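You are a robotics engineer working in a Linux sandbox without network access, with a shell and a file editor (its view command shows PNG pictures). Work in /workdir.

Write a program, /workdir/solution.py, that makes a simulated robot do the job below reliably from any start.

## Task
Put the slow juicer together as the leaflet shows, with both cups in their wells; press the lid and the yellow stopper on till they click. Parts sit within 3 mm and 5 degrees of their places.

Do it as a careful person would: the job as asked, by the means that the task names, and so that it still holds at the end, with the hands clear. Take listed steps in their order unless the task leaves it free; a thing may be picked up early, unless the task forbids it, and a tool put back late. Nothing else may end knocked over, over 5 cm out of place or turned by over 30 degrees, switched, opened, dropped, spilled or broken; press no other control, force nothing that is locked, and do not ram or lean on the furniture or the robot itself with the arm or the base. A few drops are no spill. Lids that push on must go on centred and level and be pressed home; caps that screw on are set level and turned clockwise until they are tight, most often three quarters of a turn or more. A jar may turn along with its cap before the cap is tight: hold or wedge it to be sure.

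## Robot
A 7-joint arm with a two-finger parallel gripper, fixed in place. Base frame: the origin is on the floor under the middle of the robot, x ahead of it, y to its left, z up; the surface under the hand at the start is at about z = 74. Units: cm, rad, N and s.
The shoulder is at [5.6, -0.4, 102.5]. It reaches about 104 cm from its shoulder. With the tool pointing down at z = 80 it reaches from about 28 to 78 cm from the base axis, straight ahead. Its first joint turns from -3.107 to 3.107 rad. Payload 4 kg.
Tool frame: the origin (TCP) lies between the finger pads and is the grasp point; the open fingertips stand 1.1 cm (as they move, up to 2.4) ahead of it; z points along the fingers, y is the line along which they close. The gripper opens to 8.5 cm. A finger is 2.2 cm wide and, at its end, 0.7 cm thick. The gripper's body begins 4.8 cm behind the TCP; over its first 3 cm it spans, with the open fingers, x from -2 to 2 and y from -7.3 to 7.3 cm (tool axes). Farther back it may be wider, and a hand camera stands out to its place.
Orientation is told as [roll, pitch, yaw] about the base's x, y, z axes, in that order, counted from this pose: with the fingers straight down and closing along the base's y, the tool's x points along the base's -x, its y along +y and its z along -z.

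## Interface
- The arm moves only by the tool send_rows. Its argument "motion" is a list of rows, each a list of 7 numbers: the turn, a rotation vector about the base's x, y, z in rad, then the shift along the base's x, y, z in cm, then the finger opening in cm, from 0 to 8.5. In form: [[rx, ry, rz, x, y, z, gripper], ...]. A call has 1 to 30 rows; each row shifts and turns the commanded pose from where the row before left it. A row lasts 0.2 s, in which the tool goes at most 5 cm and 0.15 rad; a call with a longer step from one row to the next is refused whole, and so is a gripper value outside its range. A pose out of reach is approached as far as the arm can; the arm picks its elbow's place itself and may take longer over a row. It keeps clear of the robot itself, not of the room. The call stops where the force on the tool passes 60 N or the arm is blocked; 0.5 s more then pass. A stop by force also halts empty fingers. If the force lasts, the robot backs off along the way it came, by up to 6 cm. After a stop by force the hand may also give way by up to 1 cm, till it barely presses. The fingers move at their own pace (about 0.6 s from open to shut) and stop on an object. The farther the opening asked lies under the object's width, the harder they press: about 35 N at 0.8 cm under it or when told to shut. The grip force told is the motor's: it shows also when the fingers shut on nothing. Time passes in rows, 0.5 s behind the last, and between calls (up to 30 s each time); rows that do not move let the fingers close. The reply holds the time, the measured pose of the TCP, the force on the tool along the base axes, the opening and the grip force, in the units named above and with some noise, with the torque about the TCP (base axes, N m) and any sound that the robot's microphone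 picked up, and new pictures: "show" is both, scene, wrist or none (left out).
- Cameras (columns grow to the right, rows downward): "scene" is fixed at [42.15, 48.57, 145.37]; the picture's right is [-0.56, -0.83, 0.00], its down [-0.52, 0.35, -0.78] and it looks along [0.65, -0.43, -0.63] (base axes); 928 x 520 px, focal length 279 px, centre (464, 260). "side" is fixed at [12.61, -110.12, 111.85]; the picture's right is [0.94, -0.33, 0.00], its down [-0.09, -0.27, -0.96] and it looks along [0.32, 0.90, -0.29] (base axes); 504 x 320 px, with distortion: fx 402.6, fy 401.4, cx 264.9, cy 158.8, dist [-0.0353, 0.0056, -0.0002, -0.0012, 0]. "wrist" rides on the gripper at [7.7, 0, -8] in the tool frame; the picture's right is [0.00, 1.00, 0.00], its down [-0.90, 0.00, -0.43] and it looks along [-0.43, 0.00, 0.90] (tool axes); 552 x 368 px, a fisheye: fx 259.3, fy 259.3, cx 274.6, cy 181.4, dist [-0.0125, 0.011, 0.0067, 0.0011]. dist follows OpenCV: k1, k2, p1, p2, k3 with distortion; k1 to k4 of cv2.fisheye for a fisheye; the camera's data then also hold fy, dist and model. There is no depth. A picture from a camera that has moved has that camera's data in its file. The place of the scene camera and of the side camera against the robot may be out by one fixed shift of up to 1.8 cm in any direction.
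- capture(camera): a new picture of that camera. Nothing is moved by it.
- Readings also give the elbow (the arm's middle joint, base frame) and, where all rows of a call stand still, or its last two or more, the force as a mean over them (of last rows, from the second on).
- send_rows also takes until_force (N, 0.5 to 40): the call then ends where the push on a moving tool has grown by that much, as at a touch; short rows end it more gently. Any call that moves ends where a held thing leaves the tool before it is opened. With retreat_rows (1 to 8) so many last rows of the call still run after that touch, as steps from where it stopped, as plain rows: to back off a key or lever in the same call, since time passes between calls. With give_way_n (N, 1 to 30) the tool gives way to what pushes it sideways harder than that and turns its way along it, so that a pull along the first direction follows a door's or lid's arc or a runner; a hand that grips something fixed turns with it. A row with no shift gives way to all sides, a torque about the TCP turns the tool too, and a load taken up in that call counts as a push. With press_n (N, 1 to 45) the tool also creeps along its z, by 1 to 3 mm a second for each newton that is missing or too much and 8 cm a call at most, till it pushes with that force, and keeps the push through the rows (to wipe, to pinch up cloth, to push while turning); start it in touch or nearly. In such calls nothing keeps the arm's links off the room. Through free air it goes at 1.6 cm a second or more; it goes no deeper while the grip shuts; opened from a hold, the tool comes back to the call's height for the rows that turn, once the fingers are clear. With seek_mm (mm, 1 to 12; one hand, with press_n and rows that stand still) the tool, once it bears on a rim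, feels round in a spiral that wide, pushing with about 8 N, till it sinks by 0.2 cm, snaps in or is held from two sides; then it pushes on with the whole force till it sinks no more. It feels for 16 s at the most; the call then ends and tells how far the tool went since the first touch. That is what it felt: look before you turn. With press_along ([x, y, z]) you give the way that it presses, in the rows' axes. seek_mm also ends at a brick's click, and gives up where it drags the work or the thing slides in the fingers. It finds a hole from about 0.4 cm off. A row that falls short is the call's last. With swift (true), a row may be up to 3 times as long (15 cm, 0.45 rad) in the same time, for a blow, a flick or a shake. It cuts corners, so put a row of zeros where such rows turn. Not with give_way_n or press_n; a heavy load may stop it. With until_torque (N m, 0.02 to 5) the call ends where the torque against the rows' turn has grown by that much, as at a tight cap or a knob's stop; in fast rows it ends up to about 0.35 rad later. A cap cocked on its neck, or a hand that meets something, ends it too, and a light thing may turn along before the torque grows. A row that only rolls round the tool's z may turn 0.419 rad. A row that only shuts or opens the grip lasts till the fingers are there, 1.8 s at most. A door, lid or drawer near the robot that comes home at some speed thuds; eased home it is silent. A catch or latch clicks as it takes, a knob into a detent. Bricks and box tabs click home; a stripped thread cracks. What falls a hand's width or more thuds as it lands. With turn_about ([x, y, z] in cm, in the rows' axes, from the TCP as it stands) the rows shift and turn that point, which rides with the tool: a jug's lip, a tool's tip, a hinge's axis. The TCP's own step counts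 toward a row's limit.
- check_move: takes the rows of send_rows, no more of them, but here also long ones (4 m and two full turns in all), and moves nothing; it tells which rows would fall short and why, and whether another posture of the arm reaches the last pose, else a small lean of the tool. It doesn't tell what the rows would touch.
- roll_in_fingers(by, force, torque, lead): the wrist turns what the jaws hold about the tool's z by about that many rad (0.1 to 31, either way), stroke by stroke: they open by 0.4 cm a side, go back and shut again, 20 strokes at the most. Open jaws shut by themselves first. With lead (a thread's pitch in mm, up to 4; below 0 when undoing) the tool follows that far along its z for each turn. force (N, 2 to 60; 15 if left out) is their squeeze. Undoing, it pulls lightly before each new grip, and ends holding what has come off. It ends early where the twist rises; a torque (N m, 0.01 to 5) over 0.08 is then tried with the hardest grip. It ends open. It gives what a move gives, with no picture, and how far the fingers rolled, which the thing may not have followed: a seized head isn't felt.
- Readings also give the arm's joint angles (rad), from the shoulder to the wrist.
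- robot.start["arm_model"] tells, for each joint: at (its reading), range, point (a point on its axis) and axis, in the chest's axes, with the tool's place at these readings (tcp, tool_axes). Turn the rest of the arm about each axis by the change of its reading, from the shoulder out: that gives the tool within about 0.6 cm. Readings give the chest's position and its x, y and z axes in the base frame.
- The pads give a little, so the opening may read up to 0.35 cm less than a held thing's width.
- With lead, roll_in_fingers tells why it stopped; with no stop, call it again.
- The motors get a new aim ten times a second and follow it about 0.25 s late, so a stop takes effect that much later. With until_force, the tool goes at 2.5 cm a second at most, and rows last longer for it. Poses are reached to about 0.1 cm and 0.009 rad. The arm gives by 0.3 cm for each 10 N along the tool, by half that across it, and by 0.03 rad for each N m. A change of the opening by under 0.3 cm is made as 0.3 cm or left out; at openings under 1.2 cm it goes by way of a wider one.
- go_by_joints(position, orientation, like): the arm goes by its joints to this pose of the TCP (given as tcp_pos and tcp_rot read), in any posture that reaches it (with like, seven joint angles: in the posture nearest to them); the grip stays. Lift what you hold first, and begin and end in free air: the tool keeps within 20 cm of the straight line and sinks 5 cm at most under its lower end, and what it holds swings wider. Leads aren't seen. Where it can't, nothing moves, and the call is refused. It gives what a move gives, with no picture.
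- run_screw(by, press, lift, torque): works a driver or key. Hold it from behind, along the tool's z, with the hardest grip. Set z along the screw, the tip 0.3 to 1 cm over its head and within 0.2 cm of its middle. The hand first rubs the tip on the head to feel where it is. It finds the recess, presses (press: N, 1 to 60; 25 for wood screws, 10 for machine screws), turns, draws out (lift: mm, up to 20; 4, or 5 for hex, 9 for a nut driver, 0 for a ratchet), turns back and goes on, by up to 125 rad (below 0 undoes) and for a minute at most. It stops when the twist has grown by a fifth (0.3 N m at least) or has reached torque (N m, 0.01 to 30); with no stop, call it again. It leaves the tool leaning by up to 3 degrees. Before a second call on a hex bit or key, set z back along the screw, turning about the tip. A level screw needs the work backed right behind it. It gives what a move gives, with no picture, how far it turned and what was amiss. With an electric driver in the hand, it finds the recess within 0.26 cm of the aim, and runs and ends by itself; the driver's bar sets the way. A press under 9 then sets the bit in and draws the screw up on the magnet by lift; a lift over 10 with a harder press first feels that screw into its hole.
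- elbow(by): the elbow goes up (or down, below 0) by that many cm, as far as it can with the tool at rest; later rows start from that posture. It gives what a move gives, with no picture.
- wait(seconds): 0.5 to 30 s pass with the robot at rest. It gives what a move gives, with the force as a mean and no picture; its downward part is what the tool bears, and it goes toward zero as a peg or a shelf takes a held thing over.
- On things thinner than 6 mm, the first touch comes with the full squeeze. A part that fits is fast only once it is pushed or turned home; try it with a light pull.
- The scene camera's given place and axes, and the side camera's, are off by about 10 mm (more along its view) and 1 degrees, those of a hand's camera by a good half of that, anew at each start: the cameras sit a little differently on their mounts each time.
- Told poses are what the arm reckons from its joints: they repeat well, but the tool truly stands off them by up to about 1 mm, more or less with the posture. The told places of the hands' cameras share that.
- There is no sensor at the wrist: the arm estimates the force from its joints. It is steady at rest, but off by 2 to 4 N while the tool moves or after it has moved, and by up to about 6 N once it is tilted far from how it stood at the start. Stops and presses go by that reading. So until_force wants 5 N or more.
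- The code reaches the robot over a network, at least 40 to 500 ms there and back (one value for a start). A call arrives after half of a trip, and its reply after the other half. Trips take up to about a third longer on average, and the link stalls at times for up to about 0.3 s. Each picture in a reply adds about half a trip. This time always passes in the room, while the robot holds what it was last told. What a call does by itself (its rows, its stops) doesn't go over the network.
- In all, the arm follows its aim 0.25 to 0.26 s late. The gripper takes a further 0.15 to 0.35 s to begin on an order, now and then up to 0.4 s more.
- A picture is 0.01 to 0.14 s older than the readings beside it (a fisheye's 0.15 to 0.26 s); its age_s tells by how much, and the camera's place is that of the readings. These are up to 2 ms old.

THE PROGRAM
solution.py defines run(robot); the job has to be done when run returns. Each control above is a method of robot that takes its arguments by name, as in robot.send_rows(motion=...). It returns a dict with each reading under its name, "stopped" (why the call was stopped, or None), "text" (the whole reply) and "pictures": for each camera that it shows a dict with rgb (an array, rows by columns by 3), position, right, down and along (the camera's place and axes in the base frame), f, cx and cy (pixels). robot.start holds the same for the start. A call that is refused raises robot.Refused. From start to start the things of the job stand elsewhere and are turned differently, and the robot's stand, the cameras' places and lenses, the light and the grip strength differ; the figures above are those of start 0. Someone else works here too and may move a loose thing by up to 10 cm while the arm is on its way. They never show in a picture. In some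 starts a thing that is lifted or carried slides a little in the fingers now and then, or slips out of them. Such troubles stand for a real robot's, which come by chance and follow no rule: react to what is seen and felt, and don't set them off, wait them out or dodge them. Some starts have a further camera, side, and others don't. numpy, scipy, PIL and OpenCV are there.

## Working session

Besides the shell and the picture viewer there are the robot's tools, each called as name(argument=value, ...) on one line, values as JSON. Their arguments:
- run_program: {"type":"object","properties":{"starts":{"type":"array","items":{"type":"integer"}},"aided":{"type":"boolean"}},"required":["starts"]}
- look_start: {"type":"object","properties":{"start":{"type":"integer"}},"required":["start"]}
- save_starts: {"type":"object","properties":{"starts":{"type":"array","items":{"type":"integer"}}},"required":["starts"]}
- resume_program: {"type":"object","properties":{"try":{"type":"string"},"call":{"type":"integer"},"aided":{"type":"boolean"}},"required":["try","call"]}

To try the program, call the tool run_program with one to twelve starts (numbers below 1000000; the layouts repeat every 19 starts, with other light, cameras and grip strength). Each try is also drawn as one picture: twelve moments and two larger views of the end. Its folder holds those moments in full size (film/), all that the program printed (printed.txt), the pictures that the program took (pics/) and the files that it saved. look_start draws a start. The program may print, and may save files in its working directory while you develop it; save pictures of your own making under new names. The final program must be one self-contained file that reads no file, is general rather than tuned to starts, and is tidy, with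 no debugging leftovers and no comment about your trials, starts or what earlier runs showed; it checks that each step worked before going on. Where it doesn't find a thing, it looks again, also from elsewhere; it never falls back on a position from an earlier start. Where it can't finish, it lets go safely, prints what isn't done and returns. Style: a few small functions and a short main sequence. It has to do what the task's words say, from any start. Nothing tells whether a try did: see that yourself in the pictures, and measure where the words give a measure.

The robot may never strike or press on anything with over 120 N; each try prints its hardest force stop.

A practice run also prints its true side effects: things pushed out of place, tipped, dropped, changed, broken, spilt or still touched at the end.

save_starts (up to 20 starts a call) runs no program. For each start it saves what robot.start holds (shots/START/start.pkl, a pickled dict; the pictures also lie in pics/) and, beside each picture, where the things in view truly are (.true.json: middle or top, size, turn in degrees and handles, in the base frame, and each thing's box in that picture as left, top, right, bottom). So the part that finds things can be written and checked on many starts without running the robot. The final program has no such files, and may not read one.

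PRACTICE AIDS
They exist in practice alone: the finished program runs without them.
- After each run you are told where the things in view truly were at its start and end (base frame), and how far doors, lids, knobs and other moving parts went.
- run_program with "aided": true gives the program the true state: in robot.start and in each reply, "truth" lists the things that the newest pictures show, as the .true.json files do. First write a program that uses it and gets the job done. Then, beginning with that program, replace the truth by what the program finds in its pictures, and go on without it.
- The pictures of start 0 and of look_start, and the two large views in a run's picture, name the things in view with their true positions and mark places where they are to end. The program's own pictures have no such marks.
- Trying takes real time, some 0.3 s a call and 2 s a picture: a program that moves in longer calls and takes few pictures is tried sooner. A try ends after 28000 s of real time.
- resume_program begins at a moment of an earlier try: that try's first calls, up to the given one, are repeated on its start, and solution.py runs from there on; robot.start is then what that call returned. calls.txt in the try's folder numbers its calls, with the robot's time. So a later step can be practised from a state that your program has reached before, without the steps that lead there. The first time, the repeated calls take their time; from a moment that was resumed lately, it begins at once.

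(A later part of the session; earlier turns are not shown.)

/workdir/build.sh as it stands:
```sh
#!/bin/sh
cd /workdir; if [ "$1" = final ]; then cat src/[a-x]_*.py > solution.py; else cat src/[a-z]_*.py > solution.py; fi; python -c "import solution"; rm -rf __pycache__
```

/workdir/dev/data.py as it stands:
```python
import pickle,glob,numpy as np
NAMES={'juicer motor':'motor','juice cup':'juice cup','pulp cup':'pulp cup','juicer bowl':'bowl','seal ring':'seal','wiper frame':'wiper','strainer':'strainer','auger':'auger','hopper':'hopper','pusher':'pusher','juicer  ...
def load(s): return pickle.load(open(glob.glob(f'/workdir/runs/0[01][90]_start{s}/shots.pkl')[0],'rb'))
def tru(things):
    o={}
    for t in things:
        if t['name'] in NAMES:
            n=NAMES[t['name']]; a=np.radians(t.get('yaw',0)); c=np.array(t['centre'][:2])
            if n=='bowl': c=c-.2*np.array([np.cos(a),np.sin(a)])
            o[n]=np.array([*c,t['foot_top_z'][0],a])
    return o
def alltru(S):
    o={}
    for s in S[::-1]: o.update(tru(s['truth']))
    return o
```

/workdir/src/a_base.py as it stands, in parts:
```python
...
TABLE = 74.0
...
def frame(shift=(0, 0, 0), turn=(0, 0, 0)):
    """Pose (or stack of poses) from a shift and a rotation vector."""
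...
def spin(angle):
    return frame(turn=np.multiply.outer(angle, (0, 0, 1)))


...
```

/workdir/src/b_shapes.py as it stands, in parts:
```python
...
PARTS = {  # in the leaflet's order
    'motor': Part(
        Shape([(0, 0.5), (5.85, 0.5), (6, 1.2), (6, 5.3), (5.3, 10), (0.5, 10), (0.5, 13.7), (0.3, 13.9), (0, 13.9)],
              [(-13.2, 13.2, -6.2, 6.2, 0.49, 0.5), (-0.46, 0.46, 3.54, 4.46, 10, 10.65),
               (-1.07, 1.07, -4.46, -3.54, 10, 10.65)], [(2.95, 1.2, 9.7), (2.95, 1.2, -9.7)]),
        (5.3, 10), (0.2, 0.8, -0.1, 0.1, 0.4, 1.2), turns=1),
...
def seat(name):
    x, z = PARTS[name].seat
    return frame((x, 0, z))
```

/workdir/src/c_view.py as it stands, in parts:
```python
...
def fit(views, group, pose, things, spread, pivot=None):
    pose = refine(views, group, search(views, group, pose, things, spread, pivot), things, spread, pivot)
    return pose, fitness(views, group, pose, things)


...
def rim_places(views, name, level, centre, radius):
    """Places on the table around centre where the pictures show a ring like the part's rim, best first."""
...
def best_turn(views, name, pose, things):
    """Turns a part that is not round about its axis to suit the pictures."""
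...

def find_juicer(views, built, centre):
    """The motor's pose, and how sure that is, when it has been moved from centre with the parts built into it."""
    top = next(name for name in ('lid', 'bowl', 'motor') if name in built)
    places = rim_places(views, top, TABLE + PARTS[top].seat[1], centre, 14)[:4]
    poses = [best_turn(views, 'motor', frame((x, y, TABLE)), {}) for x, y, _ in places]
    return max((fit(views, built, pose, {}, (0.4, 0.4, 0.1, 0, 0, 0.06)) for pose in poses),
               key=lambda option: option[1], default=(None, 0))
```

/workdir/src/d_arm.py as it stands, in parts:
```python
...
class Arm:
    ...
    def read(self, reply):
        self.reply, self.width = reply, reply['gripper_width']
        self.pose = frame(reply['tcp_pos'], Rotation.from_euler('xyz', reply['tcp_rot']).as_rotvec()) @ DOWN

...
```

```bash
cd /workdir; cat src/e_job.py src/z_dev.py; cat dev/core.py; cat dev/show.sh
```

```text
# ---------------------------------------------------------------- the job

SURVEY = [frame((SHOULDER[0], 0, 0), (0, 0, angle)) @ frame((42, 0, 123), (0, 0, np.pi)) @ frame(turn=(0, 0.52, 0))
          @ DOWN @ frame((-7.7, 0, 8)) for angle in np.radians((-50, -20, 10, 40, 70))]
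CLOSE_UPS = (32, 0, 0.5), (27, 1.7, 0), (21, 0.8, 0.4), (27, -0.8, -0.15), (27, -1.7, 0.55)


class Job:
    def __init__(self, robot):
        self.things, self.built = {}, alone('motor')
        self.arm = Arm(robot, self.things)

    def loose(self):
        return [name for name in PARTS if name not in self.built]

    def others(self, *names):
        return {name: pose for name, pose in self.things.items() if name not in names}

    def put_motor(self, pose):
        self.things.update({name: pose @ place for name, place in self.built.items()})

    def get_bearings(self):
        """Finds the motor, calibrates the camera on it and then finds the other parts."""
        self.arm.swing_to(SURVEY[2])
        for _ in range(3):
            views = self.arm.look_from(SURVEY)
            motor = find(views, ['motor'], {}).get('motor')
            if motor is not None:
                self.put_motor(motor)
                close = self.arm.look_from([viewpoint(motor[:3, 3] + (0, 0, 6), *way) for way in CLOSE_UPS])
                motor = calibrate(views + close, motor)
                if all(fitness([view], self.built, motor, {}) > SURE for view in close):
                    self.put_motor(motor)
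                    self.things.update(find(views, self.loose(), self.things))
                    return
        raise Trouble('the motor was not found')

    def update(self, views, centre):
        """Fits the loose parts near centre anew, and looks around for those that have been moved."""
        for name, pose in self.others(*self.built).items():
            rest = self.others(name)
            if norm((pose - centre)[:2, 3]) < 20 and len(views[-1].edges(alone(name), pose, rest)) > 0.3 * len(PARTS[name].shape.fixed_edges):
                fitted, sure = locate(views, name, best_turn(views, name, pose, rest), rest, 0.4)
                self.things.pop(name)
                self.things.update({name: fitted} if sure > SURE else find(views, [name], rest, pose[:2, 3], 13))

    def sight(self, name):
        """Looks at a part from close by, until it stands where it was thought to; gives the grasp for it."""
        for _ in range(5):
            if name not in self.things:
                self.things.update(find(self.arm.look_from(SURVEY), [n for n in self.loose() if n not in self.things], self.things))
                continue
            thought = self.things[name]
            self.update(self.arm.look_at(choose_grasp(name, self.things)), thought)
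            if name in self.things and norm((self.things[name] - thought)[:3, 3]) < 1.5:
                return choose_grasp(name, self.things)
        raise Trouble(f'the {name} was not found')

    def pick(self, name):
        arm, part = self.arm, PARTS[name]
        arm.opening = float(part.opening)
        grasp = self.sight(name)
        arm.travel(arm.standoff(grasp))
        arm.go(grasp, step=0.5, until_force=8)
        if norm((arm.pose - grasp)[:3, 3]) > 0.5:
            raise Trouble(f'the hand met something on its way to the {name}')
        arm.grip(0)
        arm.held = {name: inv(grasp) @ self.things.pop(name)}
        self.check_hold(name)
        arm.go(eased(raised(arm.aim, 3)), step=1.5)

    def check_hold(self, name):
        part = PARTS[name]
        if not (0.65 if part.soft else 1) * part.width - 0.3 < self.arm.width < part.width + 0.5:
            raise Trouble(f'the {name} is not in the fingers')

    def track_juicer(self, views, things):
        """Fits the juicer's pose anew; looks around for it if it is no longer there."""
        motor = self.things['motor']
        pose, sure = fit(views, self.built, motor, things, (0.15, 0.15, 0.05, 0, 0, 0.01))
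        if sure < SURE:
            views = self.arm.look_from([viewpoint(motor[:3, 3] + (0, 0, 8), 34, swivel, 0.3) for swivel in (-0.8, 0.8)])
            pose, sure = find_juicer(views, self.built, motor[:2, 3])
        if sure < SURE:
            raise Trouble('the juicer was not found')
        self.put_motor(pose)

    def take_aim(self, name, place):
        """Sees how the part sits in the fingers and where the juicer stands; gives the tool pose that seats it."""
        arm = self.arm
        self.check_hold(name)
        view = arm.look()
        arm.held[name] = in_hand(view, name, arm.held[name], arm.width)
        self.track_juicer([view], {name: view.tool @ arm.held[name]})
        return self.things['motor'] @ place @ inv(arm.held[name])

    def line_up(self, name):
        """Brings the part just over its seat; gives its place in the juicer and the tool pose that seats it."""
        arm, hover = self.arm, PARTS[name].hover
        for _ in range(5):
            place = choose_seat(name, arm.held[name], self.things)
            arm.travel(arm.above(self.things['motor'] @ place @ inv(arm.held[name])))
            goal = self.take_aim(name, place)
            if norm((goal - arm.aim)[:2, 3]) < 1.5 and norm(rotvec(goal @ inv(arm.aim))) < 0.2:
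                arm.go(eased(raised(goal, arm.aim[2, 3] - goal[2, 3])), raised(goal, hover), step=2)
                goal = self.take_aim(name, place)
                if norm((raised(goal, hover) - arm.aim)[:3, 3]) < 0.7:
                    arm.settle(raised(goal, hover))
                    return place, goal
        raise Trouble(f'the {name} could not be lined up')

    def put(self, name):
        arm, part = self.arm, PARTS[name]
        for attempt in range(3):
            place, goal = self.line_up(name)
            arm.go(raised(goal, -0.4), step=0.3, until_force=6)
            if part.clicks:
                if self.press(goal):
                    break
            else:
                if arm.pose[2, 3] - goal[2, 3] > 0.3:
                    arm.feel_in()
                if arm.pose[2, 3] - goal[2, 3] < 0.3:
                    break
            arm.go(raised(arm.aim, part.hover), step=1)
        arm.grip(part.opening)
        self.things[name] = arm.pose @ arm.held.pop(name)
        arm.go(backed(arm.aim, 3), step=1.5)
        self.check_seat(name, place, goal)
        self.built[name] = place

    def install(self, name):
        for _ in range(3):
            try:
                self.pick(name)
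                return self.put(name)
            except Trouble as trouble:
                print(trouble)
                self.arm.held = {}
                self.arm.grip(max(PARTS[name].opening, self.arm.width))
                self.things.pop(name, None)
        raise Trouble(f'the {name} could not be put in')

    def press(self, goal):
        arm = self.arm
        for _ in range(14):
            arm.go(raised(arm.aim, -0.25))
            if 'snap' in arm.reply['text']:
                return True
            if arm.reply['contact_force'][2] > 42:
                break
        return False

    def check_seat(self, name, place, goal):
        views = self.arm.look_at(goal)
        self.track_juicer(views, {name: self.things[name]})
        self.things[name] = self.things['motor'] @ place
        pose, sure = fit(views, alone(name), self.things[name], self.others(name), (0.2, 0.2, 0.3, 0.04, 0.04, 0.04))
        return inv(self.things[name]) @ pose, sure


def run(robot):
    job = Job(robot)
    try:
        job.get_bearings()
        for name in job.loose():
            job.install(name)
    except Trouble as trouble:
        print('Not done:', trouble)


# ---- development logging
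import pickle, time, traceback
LOG, TRUTH = [], {}
_N = {'juicer motor':'motor','juice cup':'juice cup','pulp cup':'pulp cup','juicer bowl':'bowl','seal ring':'seal','wiper frame':'wiper','strainer':'strainer','auger':'auger','hopper':'hopper','pusher':'pusher','juicer lid':'lid','spout stopper':'stopper'}
def say(*a):
    t = ' '.join(np.array2string(np.asarray(x), precision=2, suppress_small=True, max_line_width=300) if isinstance(x, (np.ndarray, list, tuple)) else '%.2f' % x if isinstance(x, float) else str(x) for x in a)
    LOG.append(dict(say=t)); open('log.txt', 'a').write(t + '\n')
class Spy:
    def __init__(s, robot): s.robot, s.n, s.t, s.job = robot, 0, 0, None
    def __getattr__(s, k):
        f = getattr(s.robot, k)
        if k in ('start', 'Refused'): return f
        def call(**kw):
            o = f(**kw); s.n += 1; s.t = o.get('t', s.t); a = s.job.arm
            e = dict(n=s.n, call=k, kw=kw, o={x: y for x, y in o.items() if x != 'pictures'})
            if k == 'capture':
                p = dict(o['pictures'][kw['camera']]); p['rgb'] = cv2.imencode('.png', p['rgb'])[1]
                e.update(pic=p, T=a.pose, w=a.width, mount=a.mount.copy(), things=dict(s.job.things), built=dict(s.job.built), held=dict(a.held))
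                for t in o.get('truth') or ():
                    if t['name'] in _N: TRUTH[_N[t['name']]] = (s.n, t)
            else:
                extra = [l[:90] for l in o['text'].split('\n') if not l.startswith(('t:', 'tcp', 'contact', 'wrist_t', 'gripper', 'joint', 'elbow', 'chest', 'mean force'))]
                if extra or len(kw) > 1: say('   #%d %.0fs' % (s.n, s.t), k, {x: y for x, y in kw.items() if x != 'motion'} if k == 'send_rows' else '', o['tcp_pos'], 'F', o['contact_force'], 'w', o['gripper_width'], *extra)
            LOG.append(e)
            if k == 'send_rows' and o['stopped'] and len(kw) == 1:
                s.capture(camera='wrist'); s.capture(camera='scene'); say('   TRUTH', *[(n, TRUTH[n][1]) .__repr__() for n in a.held if n in TRUTH])
            return o
        return call
def off(name, pose):
    if name not in TRUTH: return ''
    n, t = TRUTH[name]; c = carry(pose, np.array([[.2 * (name == 'bowl'), 0, PARTS[name].shape.height / 2]]))[0]
    return 'err %s tilt %.0f/%s%s' % (np.round(c - t['centre'], 2), np.degrees(np.arccos(min(1, pose[2, 2]))), t['tilt'], '' if n == SPY.n else ' (old)')
def hook(owner, key, after):
    f = getattr(owner, key) if not isinstance(owner, dict) else owner[key]
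    def g(*a, **k):
        r = f(*a, **k); after(r, *a, **k); return r
    setattr(owner, key, g) if not isinstance(owner, dict) else owner.update({key: g})
_fit = fit
def fit(views, group, *a):
    r = _fit(views, group, *a)
    if 'motor' in group and SPY.job.things.keys() - {'motor'}: say('      motor fit', r[1], len(views[-1].edges(group, r[0], a[1])))
    return r
def print(*a): say('PRINT', *a)
def brief(T): return np.r_[T[:3, 3], rotvec(T)]
hook(Job, 'get_bearings', lambda r, j: say('bearings', brief(j.arm.mount), 'missing', [n for n in PARTS if n not in j.things] or '', off('motor', j.things['motor'])))
hook(Job, 'sight', lambda r, j, n: say('== #%d sight' % SPY.n, n, off(n, j.things[n]), 'posture', np.array(posture(r))))
hook(Job, 'pick', lambda r, j, n: say('picked w', j.arm.width))
hook(globals(), 'find', lambda r, v, names, *a: say('find', names[:3], a[1:], '->', len(r), *[off(n, p) for n, p in list(r.items())[:1]]))
hook(globals(), 'in_hand', lambda r, v, n, h, w: say('  #%d in hand w' % SPY.n, w, brief(r @ inv(h)), off(n, v.tool @ r)))
hook(Job, 'take_aim', lambda r, j, n, p: say('      motor', off('motor', j.things['motor']), 'goal', r[:3, 3]))
hook(Job, 'check_seat', lambda r, j, n, p, g: say('  #%d seat' % SPY.n, r[0][:3, 3] if r else '', rotvec(r[0]) if r else '', r[1] if r else '', off(n, j.things[n])))
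_run, _init = run, Job.__init__
def init(j, robot): SPY.job = j; _init(j, robot)
Job.__init__ = init
def run(robot):
    global SPY
    SPY = Spy(robot); t0 = time.time()
    try: _run(SPY)
    except Exception: say(traceback.format_exc()); __import__('builtins').print('CRASH')
    say('end calls', SPY.n, 't', SPY.t, 'real', time.time() - t0, 'cpu', time.process_time())
    pickle.dump(LOG, open('log.pkl', 'wb'))
import glob,sys
sys.path.insert(0,'/workdir/dev')
exec(''.join(open(f).read() for f in sorted(glob.glob('/workdir/src/[a-x]_*.py'))))
from data import *; from vis import montage,label
def P(t): return frame(t[:3],(0,0,t[3]))
def mk(S,mount): return [View(s['pic'],s['T'] if 'T' in s else np.vstack([np.c_[s['R'],s['p']],[0,0,0,1]]),s.get('w',8.5),mount,{}) for s in S]
def overlay(v,items,things,k=3,crop=None,size=None,mask=False):
    im=cv2.resize(np.uint8(np.clip(v.picture['rgb']/255.,0,1)**.6*255),None,fx=k,fy=k,interpolation=cv2.INTER_CUBIC); allp=[]
    if mask: im[cv2.resize(v.free.astype(np.uint8),None,fx=k,fy=k,interpolation=0)==0,2]=160
    for n,T in items.items():
        e=v.edges(alone(n),T,things); u=v.pixels(T,e[:,:3]); allp+=list(u)
        for q in u: cv2.circle(im,(int((q.real+.5)*k*4-2),int((q.imag+.5)*k*4-2)),4,(0,255,255),-1,cv2.LINE_AA,2)
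    if crop:
        if not allp: return np.zeros((size,size,3),np.uint8)
        u=np.array(allp); c=np.array([u.real.min()+u.real.max(),u.imag.min()+u.imag.max()])/2; h=max(np.ptp(u.real),np.ptp(u.imag))/2*crop+6
        im=cv2.resize(cv2.getRectSubPix(im,(int(2*h*k),)*2,tuple(c*k)),(size,size),interpolation=cv2.INTER_AREA)
    return im
def mount4():
    c=np.load('/workdir/dev/cal4.npy'); return frame(c[3:6],-c[:3])
def runlog(d):
    L=pickle.load(open(glob.glob('/workdir/runs/'+d+'/log.pkl')[0],'rb')); return {e['n']:e for e in L if 'n' in e}
def view(e):
    p=dict(e['pic']); p['rgb']=cv2.imdecode(p['rgb'],1); return View(p,e['T'],e['w'],e['mount'].copy(),e['held'])
def true_things(e): return {NAMES[t['name']]:t for t in e['o'].get('truth') or () if t['name'] in NAMES}
np.set_printoptions(precision=2,suppress=True,linewidth=200)
#!/bin/sh
cut -c1-230 $1/log.txt | sed "s/stopped in row/stop/; s/the force on the tool changed by as much as was asked.*//; s/send_rows//; s/{'press_n.*-1]}/SEEK/; s/the tool went since the first touch://; s/'until_force'/uf/" | grep -v "^      motor"
```

View /workdir/start0/pics/000_scene.png

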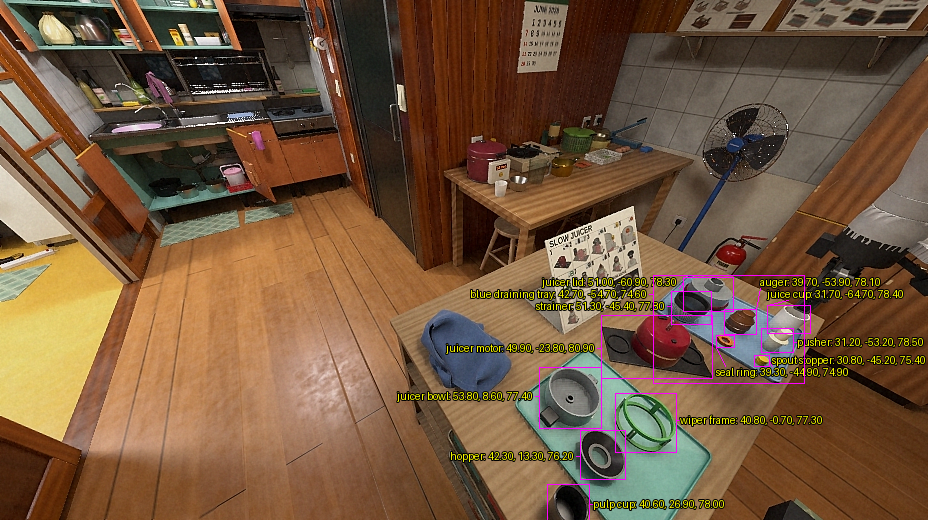

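```bash
cd /workdir; ls; ls runs runs/013_start24 dev; cat dev/data.py dev/vis.py | head -80; dev/show.sh runs/013_start24 | head -120
```

```text
build.sh
dev
pics
runs
shots
solution.py
src
start0
tools_truth.py
dev:
cal1.py
cal4.npy
core.py
data.py
fit2.py
geo.py
lib0.py
lib1.py
mech4.py
mounts.pkl
parts.py
prof.py
rect1.py
ringfit.py
show.sh
vis.py

runs:
002_start1
003_start4
004_start4
005_start4
006_start4
007_start4
008_start4
009_start19
009_start20
009_start21
009_start22
009_start23
009_start24
009_start25
009_start26
009_start27
009_start28
010_start29
010_start30
010_start31
010_start32
010_start33
010_start34
010_start35
010_start36
010_start37
011_start21
012_start21
012_start24
013_start21
013_start24

runs/013_start24:
calls.txt
film
film.png
log.pkl
log.txt
pics
printed.txt
solution.py
import pickle,glob,numpy as np
NAMES={'juicer motor':'motor','juice cup':'juice cup','pulp cup':'pulp cup','juicer bowl':'bowl','seal ring':'seal','wiper frame':'wiper','strainer':'strainer','auger':'auger','hopper':'hopper','pusher':'pusher','juicer lid':'lid','spout stopper':'stopper'}
def load(s): return pickle.load(open(glob.glob(f'/workdir/runs/0[01][90]_start{s}/shots.pkl')[0],'rb'))
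def tru(things):
    o={}
    for t in things:
        if t['name'] in NAMES:
            n=NAMES[t['name']]; a=np.radians(t.get('yaw',0)); c=np.array(t['centre'][:2])
            if n=='bowl': c=c-.2*np.array([np.cos(a),np.sin(a)])
            o[n]=np.array([*c,t['foot_top_z'][0],a])
    return o
def alltru(S):
    o={}
    for s in S[::-1]: o.update(tru(s['truth']))
    return o
import numpy as np, cv2, pickle
def project(pic,P):
    P=np.asarray(P,float)-pic['position']
    x,y,z=P@pic['right'],P@pic['down'],P@pic['along']
    if pic.get('model')=='fisheye':
        r=np.hypot(x,y)+1e-12; th=np.arctan2(r,z); k=pic['dist']; t2=th*th
        d=th*(1+t2*(k[0]+t2*(k[1]+t2*(k[2]+t2*k[3]))))/r
        return np.stack([pic['cx']+pic['f']*x*d,pic['cy']+pic['fy']*y*d],-1)
    return np.stack([pic['cx']+pic['f']*x/z,pic['cy']+pic['f']*y/z],-1)
def rect(pic,o,u,v,w,h,s,interp=cv2.INTER_CUBIC):
    a=(np.arange(int(w*s))-w*s/2+.5)/s; b=(np.arange(int(h*s))-h*s/2+.5)/s
    P=np.asarray(o)+a[None,:,None]*np.asarray(u)+b[:,None,None]*np.asarray(v)
    m=project(pic,P).astype(np.float32)
    return cv2.remap(pic['rgb'],m[...,0],m[...,1],interp)
def montage(ims,n,path):
    ims=list(ims)
    while len(ims)%n: ims.append(ims[0]*0)
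    cv2.imwrite(path,np.vstack([np.hstack(ims[i:i+n]) for i in range(0,len(ims),n)])[...,::-1])
def label(im,t):
    im=np.ascontiguousarray(im); cv2.putText(im,str(t),(4,14),0,0.5,(0,0,0),3); cv2.putText(im,str(t),(4,14),0,0.5,(255,255,0),1); return im
   #1 7s go_by_joints  [ 44.65   6.88 112.24] F [1.4 0.5 0.8] w 8.51
find ['motor'] [] -> 1 err [-0.25 -0.08  0.42] tilt 0/0
   #19 58s elbow  [ 35.75 -25.75  98.65] F [1.1 0.4 0.5] w 8.51 out of reach, approached as far as the arm can: row 1
find ['pulp cup' 'juice cup' 'bowl'] [] -> 11 err [0.04 0.1  0.06] tilt 0/0
bearings [-0.17 -0.34  0.34 -0.01 -0.    0.01] missing  err [0.06 0.12 0.17] tilt 0/0
== #27 sight pulp cup err [-0.1  -0.01 -0.04] tilt 0/0 posture [ 38.71   0.55  -0.03 138.98]
   #29 95s  {uf: 8} [35.15 23.59 81.22] F [-0.1  2.6  0.3] w 8.00
picked w 5.72
  #33 in hand w 5.72 [ 0.01 -0.08 -0.01 -0.    0.    0.01] err [0.01 0.17 0.03] tilt 0/0
  #35 in hand w 5.72 [-0.01  0.03 -0.05 -0.    0.    0.01] err [-0.04  0.09  0.01] tilt 0/0
   #37 114s  {uf: 6} [ 26.71 -27.59  82.11] F [0.3 0.9 2.4] w 5.72 stop 8: 
  #43 seat [-0.08  0.05 -0.04] [ 0.    0.   -0.03] 0.45 err [0.01 0.07 0.04] tilt 0/0
== #47 sight juice cup err [0.16 0.12 0.03] tilt 0/0 posture [ 68.22   1.12   0.05 121.7 ]
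   #49 137s  {uf: 8} [ 30.56 -67.79  81.85] F [-2.4  1.6  0.7] w 8.00
picked w 5.68
  #53 in hand w 5.68 [ 0.06 -0.06  0.02  0.    0.01 -0.  ] err [0.06 0.16 0.08] tilt 0/0
  #55 in hand w 5.68 [ 0.03 -0.01 -0.03 -0.    0.   -0.  ] err [0.13 0.13 0.09] tilt 0/1
   #58 157s  {uf: 6} [ 44.82 -21.28  82.31] F [-0.6  1.3  1. ] w 5.68 stop 8: 
  #64 seat [ 0.02 -0.04  0.01] [-0. -0.  0.] 0.67 err [0.01 0.16 0.04] tilt 0/0
== #68 sight bowl err [-0.01  0.13  0.02] tilt 0/0 posture [ 42.58   0.67  -0.99 137.09]
   #70 184s  {uf: 8} [45.56  6.42 80.39] F [1.4 0.9 0.1] w 3.04
picked w 0.51
  #75 in hand w 0.51 [-0.05 -0.04  0.04  0.    0.    0.01] err [-0.17  0.06 -0.06] tilt 0/0
  #77 in hand w 0.51 [-0.04 -0.02 -0.01  0.    0.    0.  ] err [-0.15  0.05 -0.03] tilt 0/0
   #81 209s  {uf: 6} [ 39.96 -28.52  90.05] F [-0.3  1.2 -1.8] w 0.51 stop 19: 
  #87 seat [ 0.05 -0.12 -0.08] [ 0.   -0.    0.01] 0.42 err [-0.14  0.17  0.08] tilt 0/0
== #91 sight stopper err [ 0.12  0.05 -0.01] tilt 0/0 posture [ 54.74   0.8    0.32 130.08]
   #93 240s  {uf: 8} [ 30.48 -48.61  77.27] F [0.9 2.6 0.8] w 4.01
picked w 1.96
  #97 in hand w 1.96 [-0.44 -0.04  0.17  0.01  0.08  0.01] err [-0.18  0.05 -0.17] tilt 5/0
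  #99 in hand w 2.17 [ 0.26  0.01 -0.34 -0.01 -0.01  0.02] err [-0.02  0.11  0.16] tilt 1/5
   #102 257s  {uf: 6} [ 43.68 -21.86  89.56] F [-0.2  3.1  3.3] w 2.28 stop 9: 
   #107 263s  {} [ 43.78 -21.82  89.24] F [-0.7  5.  21.8] w 2.28 heard: snap
  #113 seat [-0.05  0.05  0.04] [0.01 0.   0.  ] 0.56 err [-0.02  0.09  0.02] tilt 0/0
== #117 sight seal err [0.07 0.1  0.12] tilt 0/0 posture [ 58.85   0.9    0.19 127.43]
   #119 288s  {uf: 8} [ 38.79 -48.46  76.76] F [-0.4  2.2  0.4] w 4.81
picked w 2.83
  #123 in hand w 2.83 [ 0.01 -0.02 -0.    0.    0.01 -0.01] err [-0.02  0.13 -0.04] tilt 0/0
  #125 in hand w 2.83 [-0.02 -0.03 -0.06 -0.01  0.   -0.  ] err [-0.02  0.16 -0.06] tilt 0/0
   #129 307s  {uf: 6} [ 35.89 -24.44  88.44] F [-1.   1.5  1. ] w 3.69 stop 12: 
   #130 310s  SEEK [ 35.82 -24.35  87.7 ] F [-1.5  1.   0.6] w 3.69  [-0.08, 0.08, -0.77] stop 3: it sank and bears again, o
  #136 seat [-0.01  0.01  0.05] [ 0.01 -0.01 -0.03] 0.59 err [0.03 0.15 0.02] tilt 0/0
== #140 sight wiper err [-0.14  0.08 -0.04] tilt 0/0 posture [ 32.52   0.45   0.2  140.91]
   #142 334s  {uf: 8} [36.31 -6.36 81.57] F [0.2 2.2 0.8] w 1.99
picked w 0.44
  #146 in hand w 0.44 [-0.04 -0.01 -0.02 -0.   -0.   -0.01] err [0.   0.15 0.02] tilt 0/0
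  #148 in hand w 0.44 [ 0.06  0.02 -0.03 -0.   -0.   -0.  ] err [0.02 0.2  0.01] tilt 0/0
   #151 354s  {uf: 6} [ 32.03 -27.09  92.52] F [0.2 2.6 4.3] w 0.44
  #157 seat [ 0.07 -0.08 -0.04] [ 0.    0.   -0.01] 0.44 err [-0.05  0.22  0.02] tilt 0/0
== #161 sight strainer err [0.01 0.16 0.02] tilt 0/0 posture [ 66.36   1.22   0.1  124.5 ]
   #163 379s  {uf: 8} [ 53.46 -45.08  82.92] F [0.7 1.4 0. ] w 1.99
picked w 0.61
  #167 in hand w 0.61 [ 0.04 -0.09  0.12  0.01 -0.    0.  ] err [-0.07  0.11  0.03] tilt 1/1
  #169 in hand w 0.61 [-0.02  0.03  0.03 -0.01  0.   -0.  ] err [-0.07  0.14 -0.04] tilt 0/0
   #171 397s  {uf: 6} [ 38.32 -20.95  93.85] F [ 0.   1.  -0.9] w 0.61 stop 12: 
  #177 seat [ 0.11 -0.09 -0.09] [-0. -0. -0.] 0.58 err [-0.17  0.22  0.09] tilt 0/0
== #181 sight auger err [0.12 0.07 0.05] tilt 0/0 posture [ 67.3    1.26   0.   123.53]
   #183 421s  {uf: 8} [ 38.9  -57.58  82.86] F [-0.2  1.7  1. ] w 5.00
picked w 3.15
  #187 in hand w 3.15 [ 0.09 -0.02  0.13  0.01 -0.01  0.  ] err [0.09 0.14 0.02] tilt 1/0
  #189 in hand w 3.15 [-0.02  0.01 -0.09 -0.01  0.    0.01] err [0.05 0.05 0.01] tilt 0/1
   #191 440s  {uf: 6} [ 35.98 -24.4   93.84] F [-0.8  1.9  1.4] w 3.15 stop 16: 
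  #197 seat [ 0.18 -0.02  0.16] [-0.01 -0.03 -0.03] 0.38 err [ 0.1   0.11 -0.1 ] tilt 0/0
== #201 sight lid err [ 0.05  0.18 -0.04] tilt 0/0 posture [ 69.17   1.     0.08 119.92]
   #203 464s  {uf: 8} [ 49.65 -64.29  81.84] F [-2.4  1.7  0.6] w 6.55
picked w 4.35
  #207 in hand w 4.35 [ 0.02 -0.05 -0.01 -0.   -0.    0.01] err [0.05 0.11 0.  ] tilt 0/0
  #209 in hand w 4.35 [ 0.03 -0.02  0.05  0.   -0.    0.  ] err [-0.04  0.18  0.03] tilt 0/0
   #212 484s  {uf: 6} [ 35.37 -24.06  96.76] F [-1.1  2.4  0.1] w 4.35 stop 10: 
   #217 490s  {} [ 35.38 -24.03  96.57] F [-4.6  5.9 19.1] w 4.35 heard: snap
  #223 seat [-0.    0.02 -0.03] [-0. -0.  0.] 0.63 err [0.03 0.1  0.05] tilt 0/0
== #227 sight hopper err [-0.03  0.07  0.04] tilt 0/0 posture [ 44.3    1.09   1.27 129.74]
   #229 519s  {uf: 8} [36.52  9.6  78.37] F [ 2.1 -0.5  1.7] w 1.96
picked w 0.36
  #233 in hand w 0.36 [-0.15  0.   -0.1  -0.01 -0.02  0.01] err [ 0.28  0.19 -0.  ] tilt 2/2
  #235 in hand w 0.36 [ 0.02 -0.   -0.07 -0.01 -0.01 -0.  ] err [ 0.18  0.21 -0.  ] tilt 1/1
   #237 537s  {uf: 6} [ 31.45 -24.87  99.51] F [-1.1  2.7  5.3] w 0.36
  #243 seat [ 0.07  0.01 -0.02] [-0.    0.   -0.03] 0.44 err [0.08 0.17 0.2 ] tilt 0/0
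== #247 sight pusher err [0.1  0.13 0.05] tilt 0/0 posture [ 62.63   1.1   -0.02 127.79]
   #249 563s  {uf: 8} [ 30.54 -56.58  82.56] F [0.8 0.9 0.7] w 4.48
picked w 2.56
  #253 in hand w 2.56 [-0.01 -0.06  0.09 -0.01  0.   -0.01] err [-0.02  0.16 -0.01] tilt 1/1
  #255 in hand w 2.56 [-0.02 -0.04 -0.02 -0.   -0.    0.  ] err [0.02 0.16 0.01] tilt 0/1
   #257 584s  {uf: 6} [ 35.88 -24.52 101.13] F [-0.4  1.9  1.2] w 2.56 stop 19: 
  #263 seat [-0.02 -0.01  0.02] [0.01 0.01 0.01] 0.63 err [-0.01  0.19  0.07] tilt 0/0
end calls 263 t 592.30 real 816.72 cpu 57.59
```

```bash
cd /workdir; python - <<'E'
import re
p='src/c_view.py'; s=open(p).read()
i=s.index('def find_juicer')
s=s[:i]+'''def find_juicer(views, built, motor):
    """The motor's pose, and how sure that is, when it has been moved with the parts built into it."""
    top = next(name for name in ('lid', 'bowl', 'motor') if name in built)
    options = []
    for place in rim_places(views, top, TABLE + PARTS[top].seat[1], motor[:2, 3], 14)[:4]:
        pose = best_turn(views, 'motor', frame((*place[:2], TABLE)), {})
        pose = pose @ spin(np.pi * (pose[:3, 0] @ motor[:3, 0] < 0))
        options.append(fit(views, built, pose, {}, (0.4, 0.4, 0.1, 0, 0, 0.06)))
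    return max(options, key=lambda option: option[1], default=(None, 0))
'''
open(p,'w').write(s)
p='src/e_job.py'; s=open(p).read()
s=s.replace("find_juicer(views, self.built, motor[:2, 3])","find_juicer(views, self.built, motor)")
open(p,'w').write(s)
E
./build.sh; cat runs/009_start21/calls.txt | head; ls runs/009_start21
```

```text
1 7.3 s go_by_joints
2 10.8 s send_rows
3 11.0 s capture
4 13.2 s send_rows
5 13.5 s capture
6 15.7 s send_rows
7 16.0 s capture
8 18.8 s send_rows
9 19.1 s capture
10 21.2 s send_rows
calls.txt
film
film.png
pics
printed.txt
shots.pkl
solution.py
```

run_program(starts=[38,39,40,41,42,43,44,45], aided=true)

```text
start 38: the program ran to its end; ended at 575 s after 283 calls; force stops 0; side effects: none; picture: runs/014_start38/film.png
truly, at the start (base frame, cm): juicer motor middle [49.9, -23.8, 80.9], turned 45.0 degrees; juice cup middle [31.7, -64.7, 78.4], turned -87.0 degrees; pulp cup middle [40.6, 26.9, 78.0], turned -128.0 degrees; juicer bowl middle [53.8, 8.6, 77.4], turned -90.0 degrees; seal ring middle [39.3, -44.9, 74.9], turned -87.0 degrees; wiper frame middle [40.8, -0.7, 77.3], turned -90.0 degrees; strainer middle [51.3, -45.4, 77.8], turned 69.0 degrees; auger middle [39.7, -53.9, 78.1], turned -87.0 degrees; hopper middle [42.3, 13.3, 76.2], turned -90.0 degrees; pusher middle [31.2, -53.2, 78.5], turned -87.0 degrees; juicer lid middle [51.0, -60.9, 78.3], turned -87.0 degrees; spout stopper middle [30.8, -45.2, 75.4], turned -87.0 degrees; teal draining tray middle [44.8, 6.3, 74.6], turned -90.0 degrees
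truly, at the end (base frame, cm): juicer motor middle [49.9, -23.8, 80.9], turned 45.0 degrees; juice cup middle [56.6, -16.9, 78.8], turned -3.0 degrees; pulp cup middle [43.1, -30.7, 78.8], turned -158.0 degrees; juicer bowl middle [50.0, -23.7, 87.0], turned 45.0 degrees; seal ring middle [49.9, -23.8, 85.8], turned -74.0 degrees; wiper frame middle [49.9, -23.8, 88.2], turned -135.0 degrees; strainer middle [49.8, -23.8, 88.7], turned 84.0 degrees; auger middle [49.9, -23.8, 89.0], turned -57.0 degrees; hopper middle [49.8, -23.8, 97.3], turned 142.0 degrees; pusher middle [49.9, -23.9, 97.0], turned -50.0 degrees; juicer lid middle [49.9, -23.8, 93.0], turned -64.0 degrees; spout stopper middle [55.4, -18.2, 87.6], turned -4.0 degrees; juicer leaflet middle [76.8, -27.8, 87.3], turned -93.0 degrees; teal draining tray middle [44.8, 6.3, 74.6], turned -90.0 degrees; blue draining tray middle [42.7, -54.7, 74.6], turned -87.0 degrees

start 39: the program ran to its end; ended at 283 s after 110 calls; force stops 0; side effects: none; picture: runs/014_start39/film.png
truly, at the start (base frame, cm): juicer motor middle [46.7, 34.3, 80.9], turned 63.0 degrees; juice cup middle [66.5, -4.2, 78.4], turned -43.0 degrees; pulp cup middle [0.5, 62.8, 78.0], turned -175.0 degrees; juicer bowl middle [27.1, 61.2, 77.4], turned -41.0 degrees; seal ring middle [58.0, 15.4, 74.9], turned -43.0 degrees; wiper frame middle [24.1, 41.6, 77.3], turned -125.0 degrees; strainer middle [67.0, 24.4, 77.8], turned 75.0 degrees; auger middle [64.6, 9.2, 78.1], turned -43.0 degrees; hopper middle [16.0, 55.6, 76.2], turned -41.0 degrees; pusher middle [58.1, 3.7, 78.5], turned -43.0 degrees; juicer lid middle [77.6, 12.2, 78.3], turned -43.0 degrees; spout stopper middle [52.2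, 9.2, 75.4], turned -43.0 degrees; teal draining tray middle [22.9, 52.9, 74.6], turned -41.0 degrees
truly, at the end (base frame, cm): juicer motor middle [46.7, 34.3, 80.9], turned 63.0 degrees; juice cup middle [51.1, 42.9, 78.8], turned 4.0 degrees; pulp cup middle [42.3, 25.6, 78.8], turned 121.0 degrees; juicer bowl middle [46.9, 34.4, 87.0], turned 63.0 degrees; seal ring middle [58.0, 15.4, 74.9], turned -43.0 degrees; wiper frame middle [24.1, 41.6, 77.3], turned -125.0 degrees; strainer middle [67.0, 24.4, 77.8], turned 75.0 degrees; auger middle [64.6, 9.2, 78.1], turned -43.0 degrees; hopper middle [16.0, 55.6, 76.2], turned -41.0 degrees; pusher middle [58.1, 3.7, 78.5], turned -43.0 degrees; juicer lid middle [77.6, 12.2, 78.3], turned -43.0 degrees; spout stopper middle [52.2, 9.2, 75.4], turned -43.0 degrees

start 40: the program ran to its end; ended at 562 s after 289 calls; force stops 0; side effects: none; picture: runs/014_start40/film.png
truly, at the start (base frame, cm): juicer motor middle [58.4, 24.7, 80.9], turned -130.0 degrees; juice cup middle [74.5, -13.2, 78.4], turned -44.0 degrees; pulp cup middle [9.8, 48.2, 78.0], turned 117.0 degrees; juicer bowl middle [39.0, 51.2, 77.4], turned -45.0 degrees; seal ring middle [66.5, 6.5, 74.9], turned -44.0 degrees; wiper frame middle [35.6, 32.6, 77.3], turned 85.0 degrees; strainer middle [75.2, 13.9, 77.8], turned 141.0 degrees; auger middle [72.9, 0.2, 78.1], turned -44.0 degrees; hopper middle [27.6, 46.4, 76.2], turned -45.0 degrees; pusher middle [66.2, -5.1, 78.5], turned -44.0 degrees; juicer lid middle [85.9, 2.9, 78.3], turned -44.0 degrees; spout stopper middle [60.5, 0.4, 75.4], turned -44.0 degrees; teal draining tray middle [34.3, 43.2, 74.6], turned -45.0 degrees
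truly, at the end (base frame, cm): juicer motor middle [58.4, 24.7, 80.9], turned -130.0 degrees; juice cup middle [52.0, 17.3, 78.8], turned -18.0 degrees; pulp cup middle [64.7, 32.1, 78.8], turned 57.0 degrees; juicer bowl middle [58.1, 24.6, 87.0], turned -130.0 degrees; seal ring middle [58.3, 24.8, 85.8], turned -10.0 degrees; wiper frame middle [58.2, 24.9, 88.2], turned 49.0 degrees; strainer middle [58.1, 24.9, 88.7], turned 161.0 degrees; auger middle [58.4, 24.7, 89.0], turned -18.0 degrees; hopper middle [58.2, 24.7, 97.3], turned -157.0 degrees; pusher middle [66.3, -5.1, 78.5], turned -44.0 degrees; juicer lid middle [58.3, 24.7, 93.0], turned -18.0 degrees; spout stopper middle [53.2, 18.7, 87.6], turned -15.0 degrees; teal draining tray middle [34.3, 43.2, 74.6], turned -45.0 degrees; blue draining tray middle [75.7, 1.7, 74.6], turned -44.0 degrees
CRASH

start 41: the program ran to its end; ended at 110 s after 42 calls; force stops 0; side effects: none; picture: runs/014_start41/film.png
truly, at the start (base frame, cm): juicer motor middle [51.3, 18.8, 80.9], turned -113.0 degrees; juice cup middle [71.7, -16.7, 78.4], turned -46.0 degrees; pulp cup middle [14.0, 39.4, 78.4], turned -45.0 degrees; juicer bowl middle [33.5, 49.0, 77.4], turned -45.0 degrees; seal ring middle [64.3, 3.2, 74.9], turned -46.0 degrees; wiper frame middle [31.6, 31.5, 77.3], turned -59.0 degrees; strainer middle [71.0, 10.1, 77.8], turned 140.0 degrees; auger middle [70.5, -3.3, 78.1], turned -46.0 degrees; hopper middle [22.1, 44.1, 76.2], turned -45.0 degrees; pusher middle [63.7, -8.4, 78.5], turned -46.0 degrees; juicer lid middle [83.7, -1.0, 78.3], turned -46.0 degrees; spout stopper middle [58.2, -2.7, 75.4], turned -46.0 degrees; blue draining tray middle [73.4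, -1.9, 74.6], turned -46.0 degrees
truly, at the end (base frame, cm): juicer motor middle [46.2, 14.6, 80.9], turned -115.0 degrees; juice cup middle [71.7, -16.7, 78.4], turned -46.0 degrees; pulp cup middle [14.0, 39.4, 78.4], turned -45.0 degrees; juicer bowl middle [33.5, 49.0, 77.4], turned -45.0 degrees; seal ring middle [64.3, 3.2, 74.9], turned -46.0 degrees; wiper frame middle [31.6, 31.5, 77.3], turned -59.0 degrees; strainer middle [71.0, 10.1, 77.8], turned 140.0 degrees; auger middle [70.5, -3.3, 78.1], turned -46.0 degrees; hopper middle [22.1, 44.1, 76.2], turned -45.0 degrees; pusher middle [63.7, -8.4, 78.5], turned -46.0 degrees; juicer lid middle [83.7, -1.0, 78.3], turned -46.0 degrees; spout stopper middle [58.2, -2.7, 75.4], turned -46.0 degrees; teal draining tray middle [28.8, 40.9, 74.6], turned -45.0 degrees; juicer leaflet middle [73.1, 42.2, 87.3], turned -40.0 degrees; blue draining tray middle [73.4, -1.9, 74.6], turned -46.0 degrees

start 42: the program ran to its end; ended at 315 s after 129 calls; force stops 0; side effects: none; picture: runs/014_start42/film.png
truly, at the start (base frame, cm): juicer motor middle [42.4, -23.0, 80.9], turned -175.0 degrees; juice cup middle [33.1, -60.5, 78.4], turned -92.0 degrees; pulp cup middle [45.3, 29.1, 78.0], turned -119.0 degrees; juicer bowl middle [53.8, 8.6, 77.4], turned -90.0 degrees; seal ring middle [42.3, -41.3, 74.9], turned -92.0 degrees; wiper frame middle [40.8, -0.7, 77.3], turned -90.0 degrees; strainer middle [55.0, -45.6, 77.8], turned 81.0 degrees; auger middle [42.0, -50.3, 78.1], turned -92.0 degrees; hopper middle [42.3, 13.3, 76.2], turned -90.0 degrees; pusher middle [33.5, -49.0, 78.5], turned -92.0 degrees; juicer lid middle [52.7, -58.2, 78.3], turned -92.0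 degrees; spout stopper middle [33.8, -41.0, 75.4], turned -92.0 degrees; teal draining tray middle [44.8, 6.3, 74.6], turned -90.0 degrees; juicer leaflet middle [75.9, -20.4, 87.3], turned -85.0 degrees
truly, at the end (base frame, cm): juicer motor middle [42.4, -23.0, 80.9], turned -175.0 degrees; juice cup middle [32.7, -23.9, 78.8], turned -57.0 degrees; pulp cup middle [52.0, -22.2, 78.8], turned 180.0 degrees; juicer bowl middle [42.1, -23.2, 87.0], turned -174.0 degrees; seal ring middle [42.3, -41.3, 74.9], turned -92.0 degrees; wiper frame middle [40.8, -0.7, 77.3], turned -90.0 degrees; strainer middle [55.0, -45.6, 77.8], turned 81.0 degrees; auger middle [42.0, -50.3, 78.1], turned -92.0 degrees; hopper middle [42.3, 13.3, 76.2], turned -90.0 degrees; pusher middle [33.5, -49.0, 78.5], turned -92.0 degrees; juicer lid middle [52.7, -58.2, 78.3], turned -92.0 degrees; spout stopper middle [33.8, -41.0, 75.4], turned -92.0 degrees; blue draining tray middle [44.9, -51.4, 74.6], turned -92.0 degrees

start 43: the program ran to its end; ended at 436 s after 192 calls; force stops 0; side effects: none; picture: runs/014_start43/film.png
truly, at the start (base frame, cm): juicer motor middle [35.9, -24.5, 80.9], turned 19.0 degrees; juice cup middle [30.5, -68.2, 78.4], turned -89.0 degrees; pulp cup middle [35.3, 23.6, 78.0], turned -3.0 degrees; juicer bowl middle [50.6, 8.9, 77.4], turned -87.0 degrees; seal ring middle [38.8, -48.7, 74.9], turned -89.0 degrees; wiper frame middle [36.4, -1.5, 77.3], turned -15.0 degrees; strainer middle [50.8, -48.6, 77.8], turned 23.0 degrees; auger middle [38.9, -57.7, 78.1], turned -89.0 degrees; hopper middle [33.7, 13.1, 76.2], turned 81.0 degrees; pusher middle [30.4, -56.7, 78.5], turned -89.0 degrees; juicer lid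 middle [50.0, -65.0, 78.3], turned -89.0 degrees; spout stopper middle [30.3, -48.7, 75.4], turned -89.0 degrees; blue draining tray middle [41.9, -58.6, 74.6], turned -89.0 degrees
truly, at the end (base frame, cm): juicer motor middle [35.9, -24.5, 80.9], turned 19.0 degrees; juice cup middle [26.7, -27.6, 78.8], turned -45.0 degrees; pulp cup middle [45.1, -21.3, 78.8], turned -68.0 degrees; juicer bowl middle [35.8, -24.4, 87.4], turned -157.0 degrees; seal ring middle [36.0, -24.4, 86.3], turned -86.0 degrees; wiper frame middle [36.1, -24.4, 88.6], turned -65.0 degrees; strainer middle [50.8, -48.6, 77.8], turned 23.0 degrees; auger middle [38.9, -57.7, 78.1], turned -89.0 degrees; hopper middle [33.7, 13.1, 76.2], turned 81.0 degrees; pusher middle [30.4, -56.7, 78.5], turned -89.0 degrees; juicer lid middle [50.0, -65.0, 78.3], turned -89.0 degrees; spout stopper middle [28.7, -27.3, 88.0], turned -19.0 degrees; juicer leaflet middle [71.8, -25.4, 87.3], turned -91.0 degrees; teal draining tray middle [41.7, 6.1, 74.6], turned -87.0 degrees

start 44: the program ran to its end; ended at 381 s after 180 calls; force stops 0; side effects: none; picture: runs/014_start44/film.png
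truly, at the start (base frame, cm): juicer motor middle [48.0, 27.0, 80.9], turned 80.0 degrees; juice cup middle [70.1, -14.1, 78.4], turned -41.0 degrees; pulp cup middle [0.0, 52.0, 78.0], turned -36.0 degrees; juicer bowl middle [28.4, 54.7, 77.4], turned -45.0 degrees; seal ring middle [60.9, 5.1, 74.9], turned -41.0 degrees; wiper frame middle [22.5, 35.9, 77.3], turned 26.0 degrees; strainer middle [71.4, 12.6, 77.8], turned -41.0 degrees; auger middle [67.7, -0.8, 78.1], turned -41.0 degrees; hopper middle [17.0, 49.9, 76.2], turned -45.0 degrees; pusher middle [61.4, -6.6, 78.5], turned -41.0 degrees; juicer lid middle [81.7, 2.5, 78.3], turned -35.0 degrees; spout stopper middle [55.4, -1.3, 75.4], turned -41.0 degrees; blue draining tray middle [70.5, 0.8, 74.6], turned -41.0 degrees
truly, at the end (base frame, cm): juicer motor middle [48.0, 27.0, 80.9], turned 80.0 degrees; juice cup middle [49.6, 36.5, 78.8], turned 18.0 degrees; pulp cup middle [46.3, 17.4, 78.8], turned -89.0 degrees; juicer bowl middle [48.2, 27.1, 87.0], turned 80.0 degrees; seal ring middle [48.1, 26.8, 85.8], turned -96.0 degrees; wiper frame middle [22.5, 35.9, 77.3], turned 26.0 degrees; strainer middle [71.4, 12.6, 77.8], turned -41.0 degrees; auger middle [67.7, -0.8, 78.1], turned -41.0 degrees; hopper middle [17.0, 49.9, 76.2], turned -45.0 degrees; pusher middle [61.4, -6.5, 78.5], turned -41.0 degrees; juicer lid middle [81.7, 2.5, 78.3], turned -35.0 degrees; spout stopper middle [49.5, 34.7, 87.6], turned 22.0 degrees; teal draining tray middle [23.7, 46.7, 74.6], turned -45.0 degrees; lower tier middle [12.2, 61.3, 56.2], turned -45.0 degrees; cream feast tray middle [41.7, 42.9, 54.1], turned -45.0 degrees; beige picnic tray middle [20.8, 63.8, 54.1], turned -45.0 degrees

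start 45: the program ran to its end; ended at 604 s after 311 calls; force stops 0; side effects: none; picture: runs/014_start45/film.png
truly, at the start (base frame, cm): juicer motor middle [46.8, -13.5, 80.9], turned 3.0 degrees; juice cup middle [31.9, -47.1, 78.4], turned -93.0 degrees; pulp cup middle [32.6, 44.4, 78.0], turned 128.0 degrees; juicer bowl middle [53.8, 23.6, 77.4], turned -90.0 degrees; seal ring middle [41.3, -28.0, 74.9], turned -93.0 degrees; wiper frame middle [40.8, 14.3, 77.3], turned -90.0 degrees; strainer middle [50.6, -29.7, 77.8], turned -175.0 degrees; auger middle [40.9, -37.0, 78.1], turned -93.0 degrees; hopper middle [36.5, 27.6, 76.2], turned -30.0 degrees; pusher middle [32.4, -35.6, 78.5], turned -93.0 degrees; juicer lid middle [51.5, -45.0, 78.3], turned -93.0 degrees; spout stopper middle [32.8, -27.6, 75.4], turned -93.0 degrees; blue draining tray middle [43.8, -38.1, 74.6], turned -93.0 degrees; juicer leaflet middle [76.7, -8.4, 87.3], turned -87.0 degrees
truly, at the end (base frame, cm): juicer motor middle [46.8, -13.5, 80.9], turned 3.0 degrees; juice cup middle [56.4, -13.0, 78.8], turned -44.0 degrees; pulp cup middle [37.1, -13.9, 78.8], turned 45.0 degrees; juicer bowl middle [47.0, -13.4, 87.0], turned 3.0 degrees; seal ring middle [46.8, -13.4, 85.8], turned -70.0 degrees; wiper frame middle [46.8, -13.5, 88.2], turned -87.0 degrees; strainer middle [46.9, -13.5, 88.7], turned -159.0 degrees; auger middle [46.8, -13.5, 89.0], turned -67.0 degrees; hopper middle [36.5, 27.6, 76.2], turned -30.0 degrees; pusher middle [32.4, -35.6, 78.5], turned -93.0 degrees; juicer lid middle [51.5, -45.0, 78.3], turned -93.0 degrees; spout stopper middle [54.7, -13.0, 87.6], turned -56.0 degrees
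```

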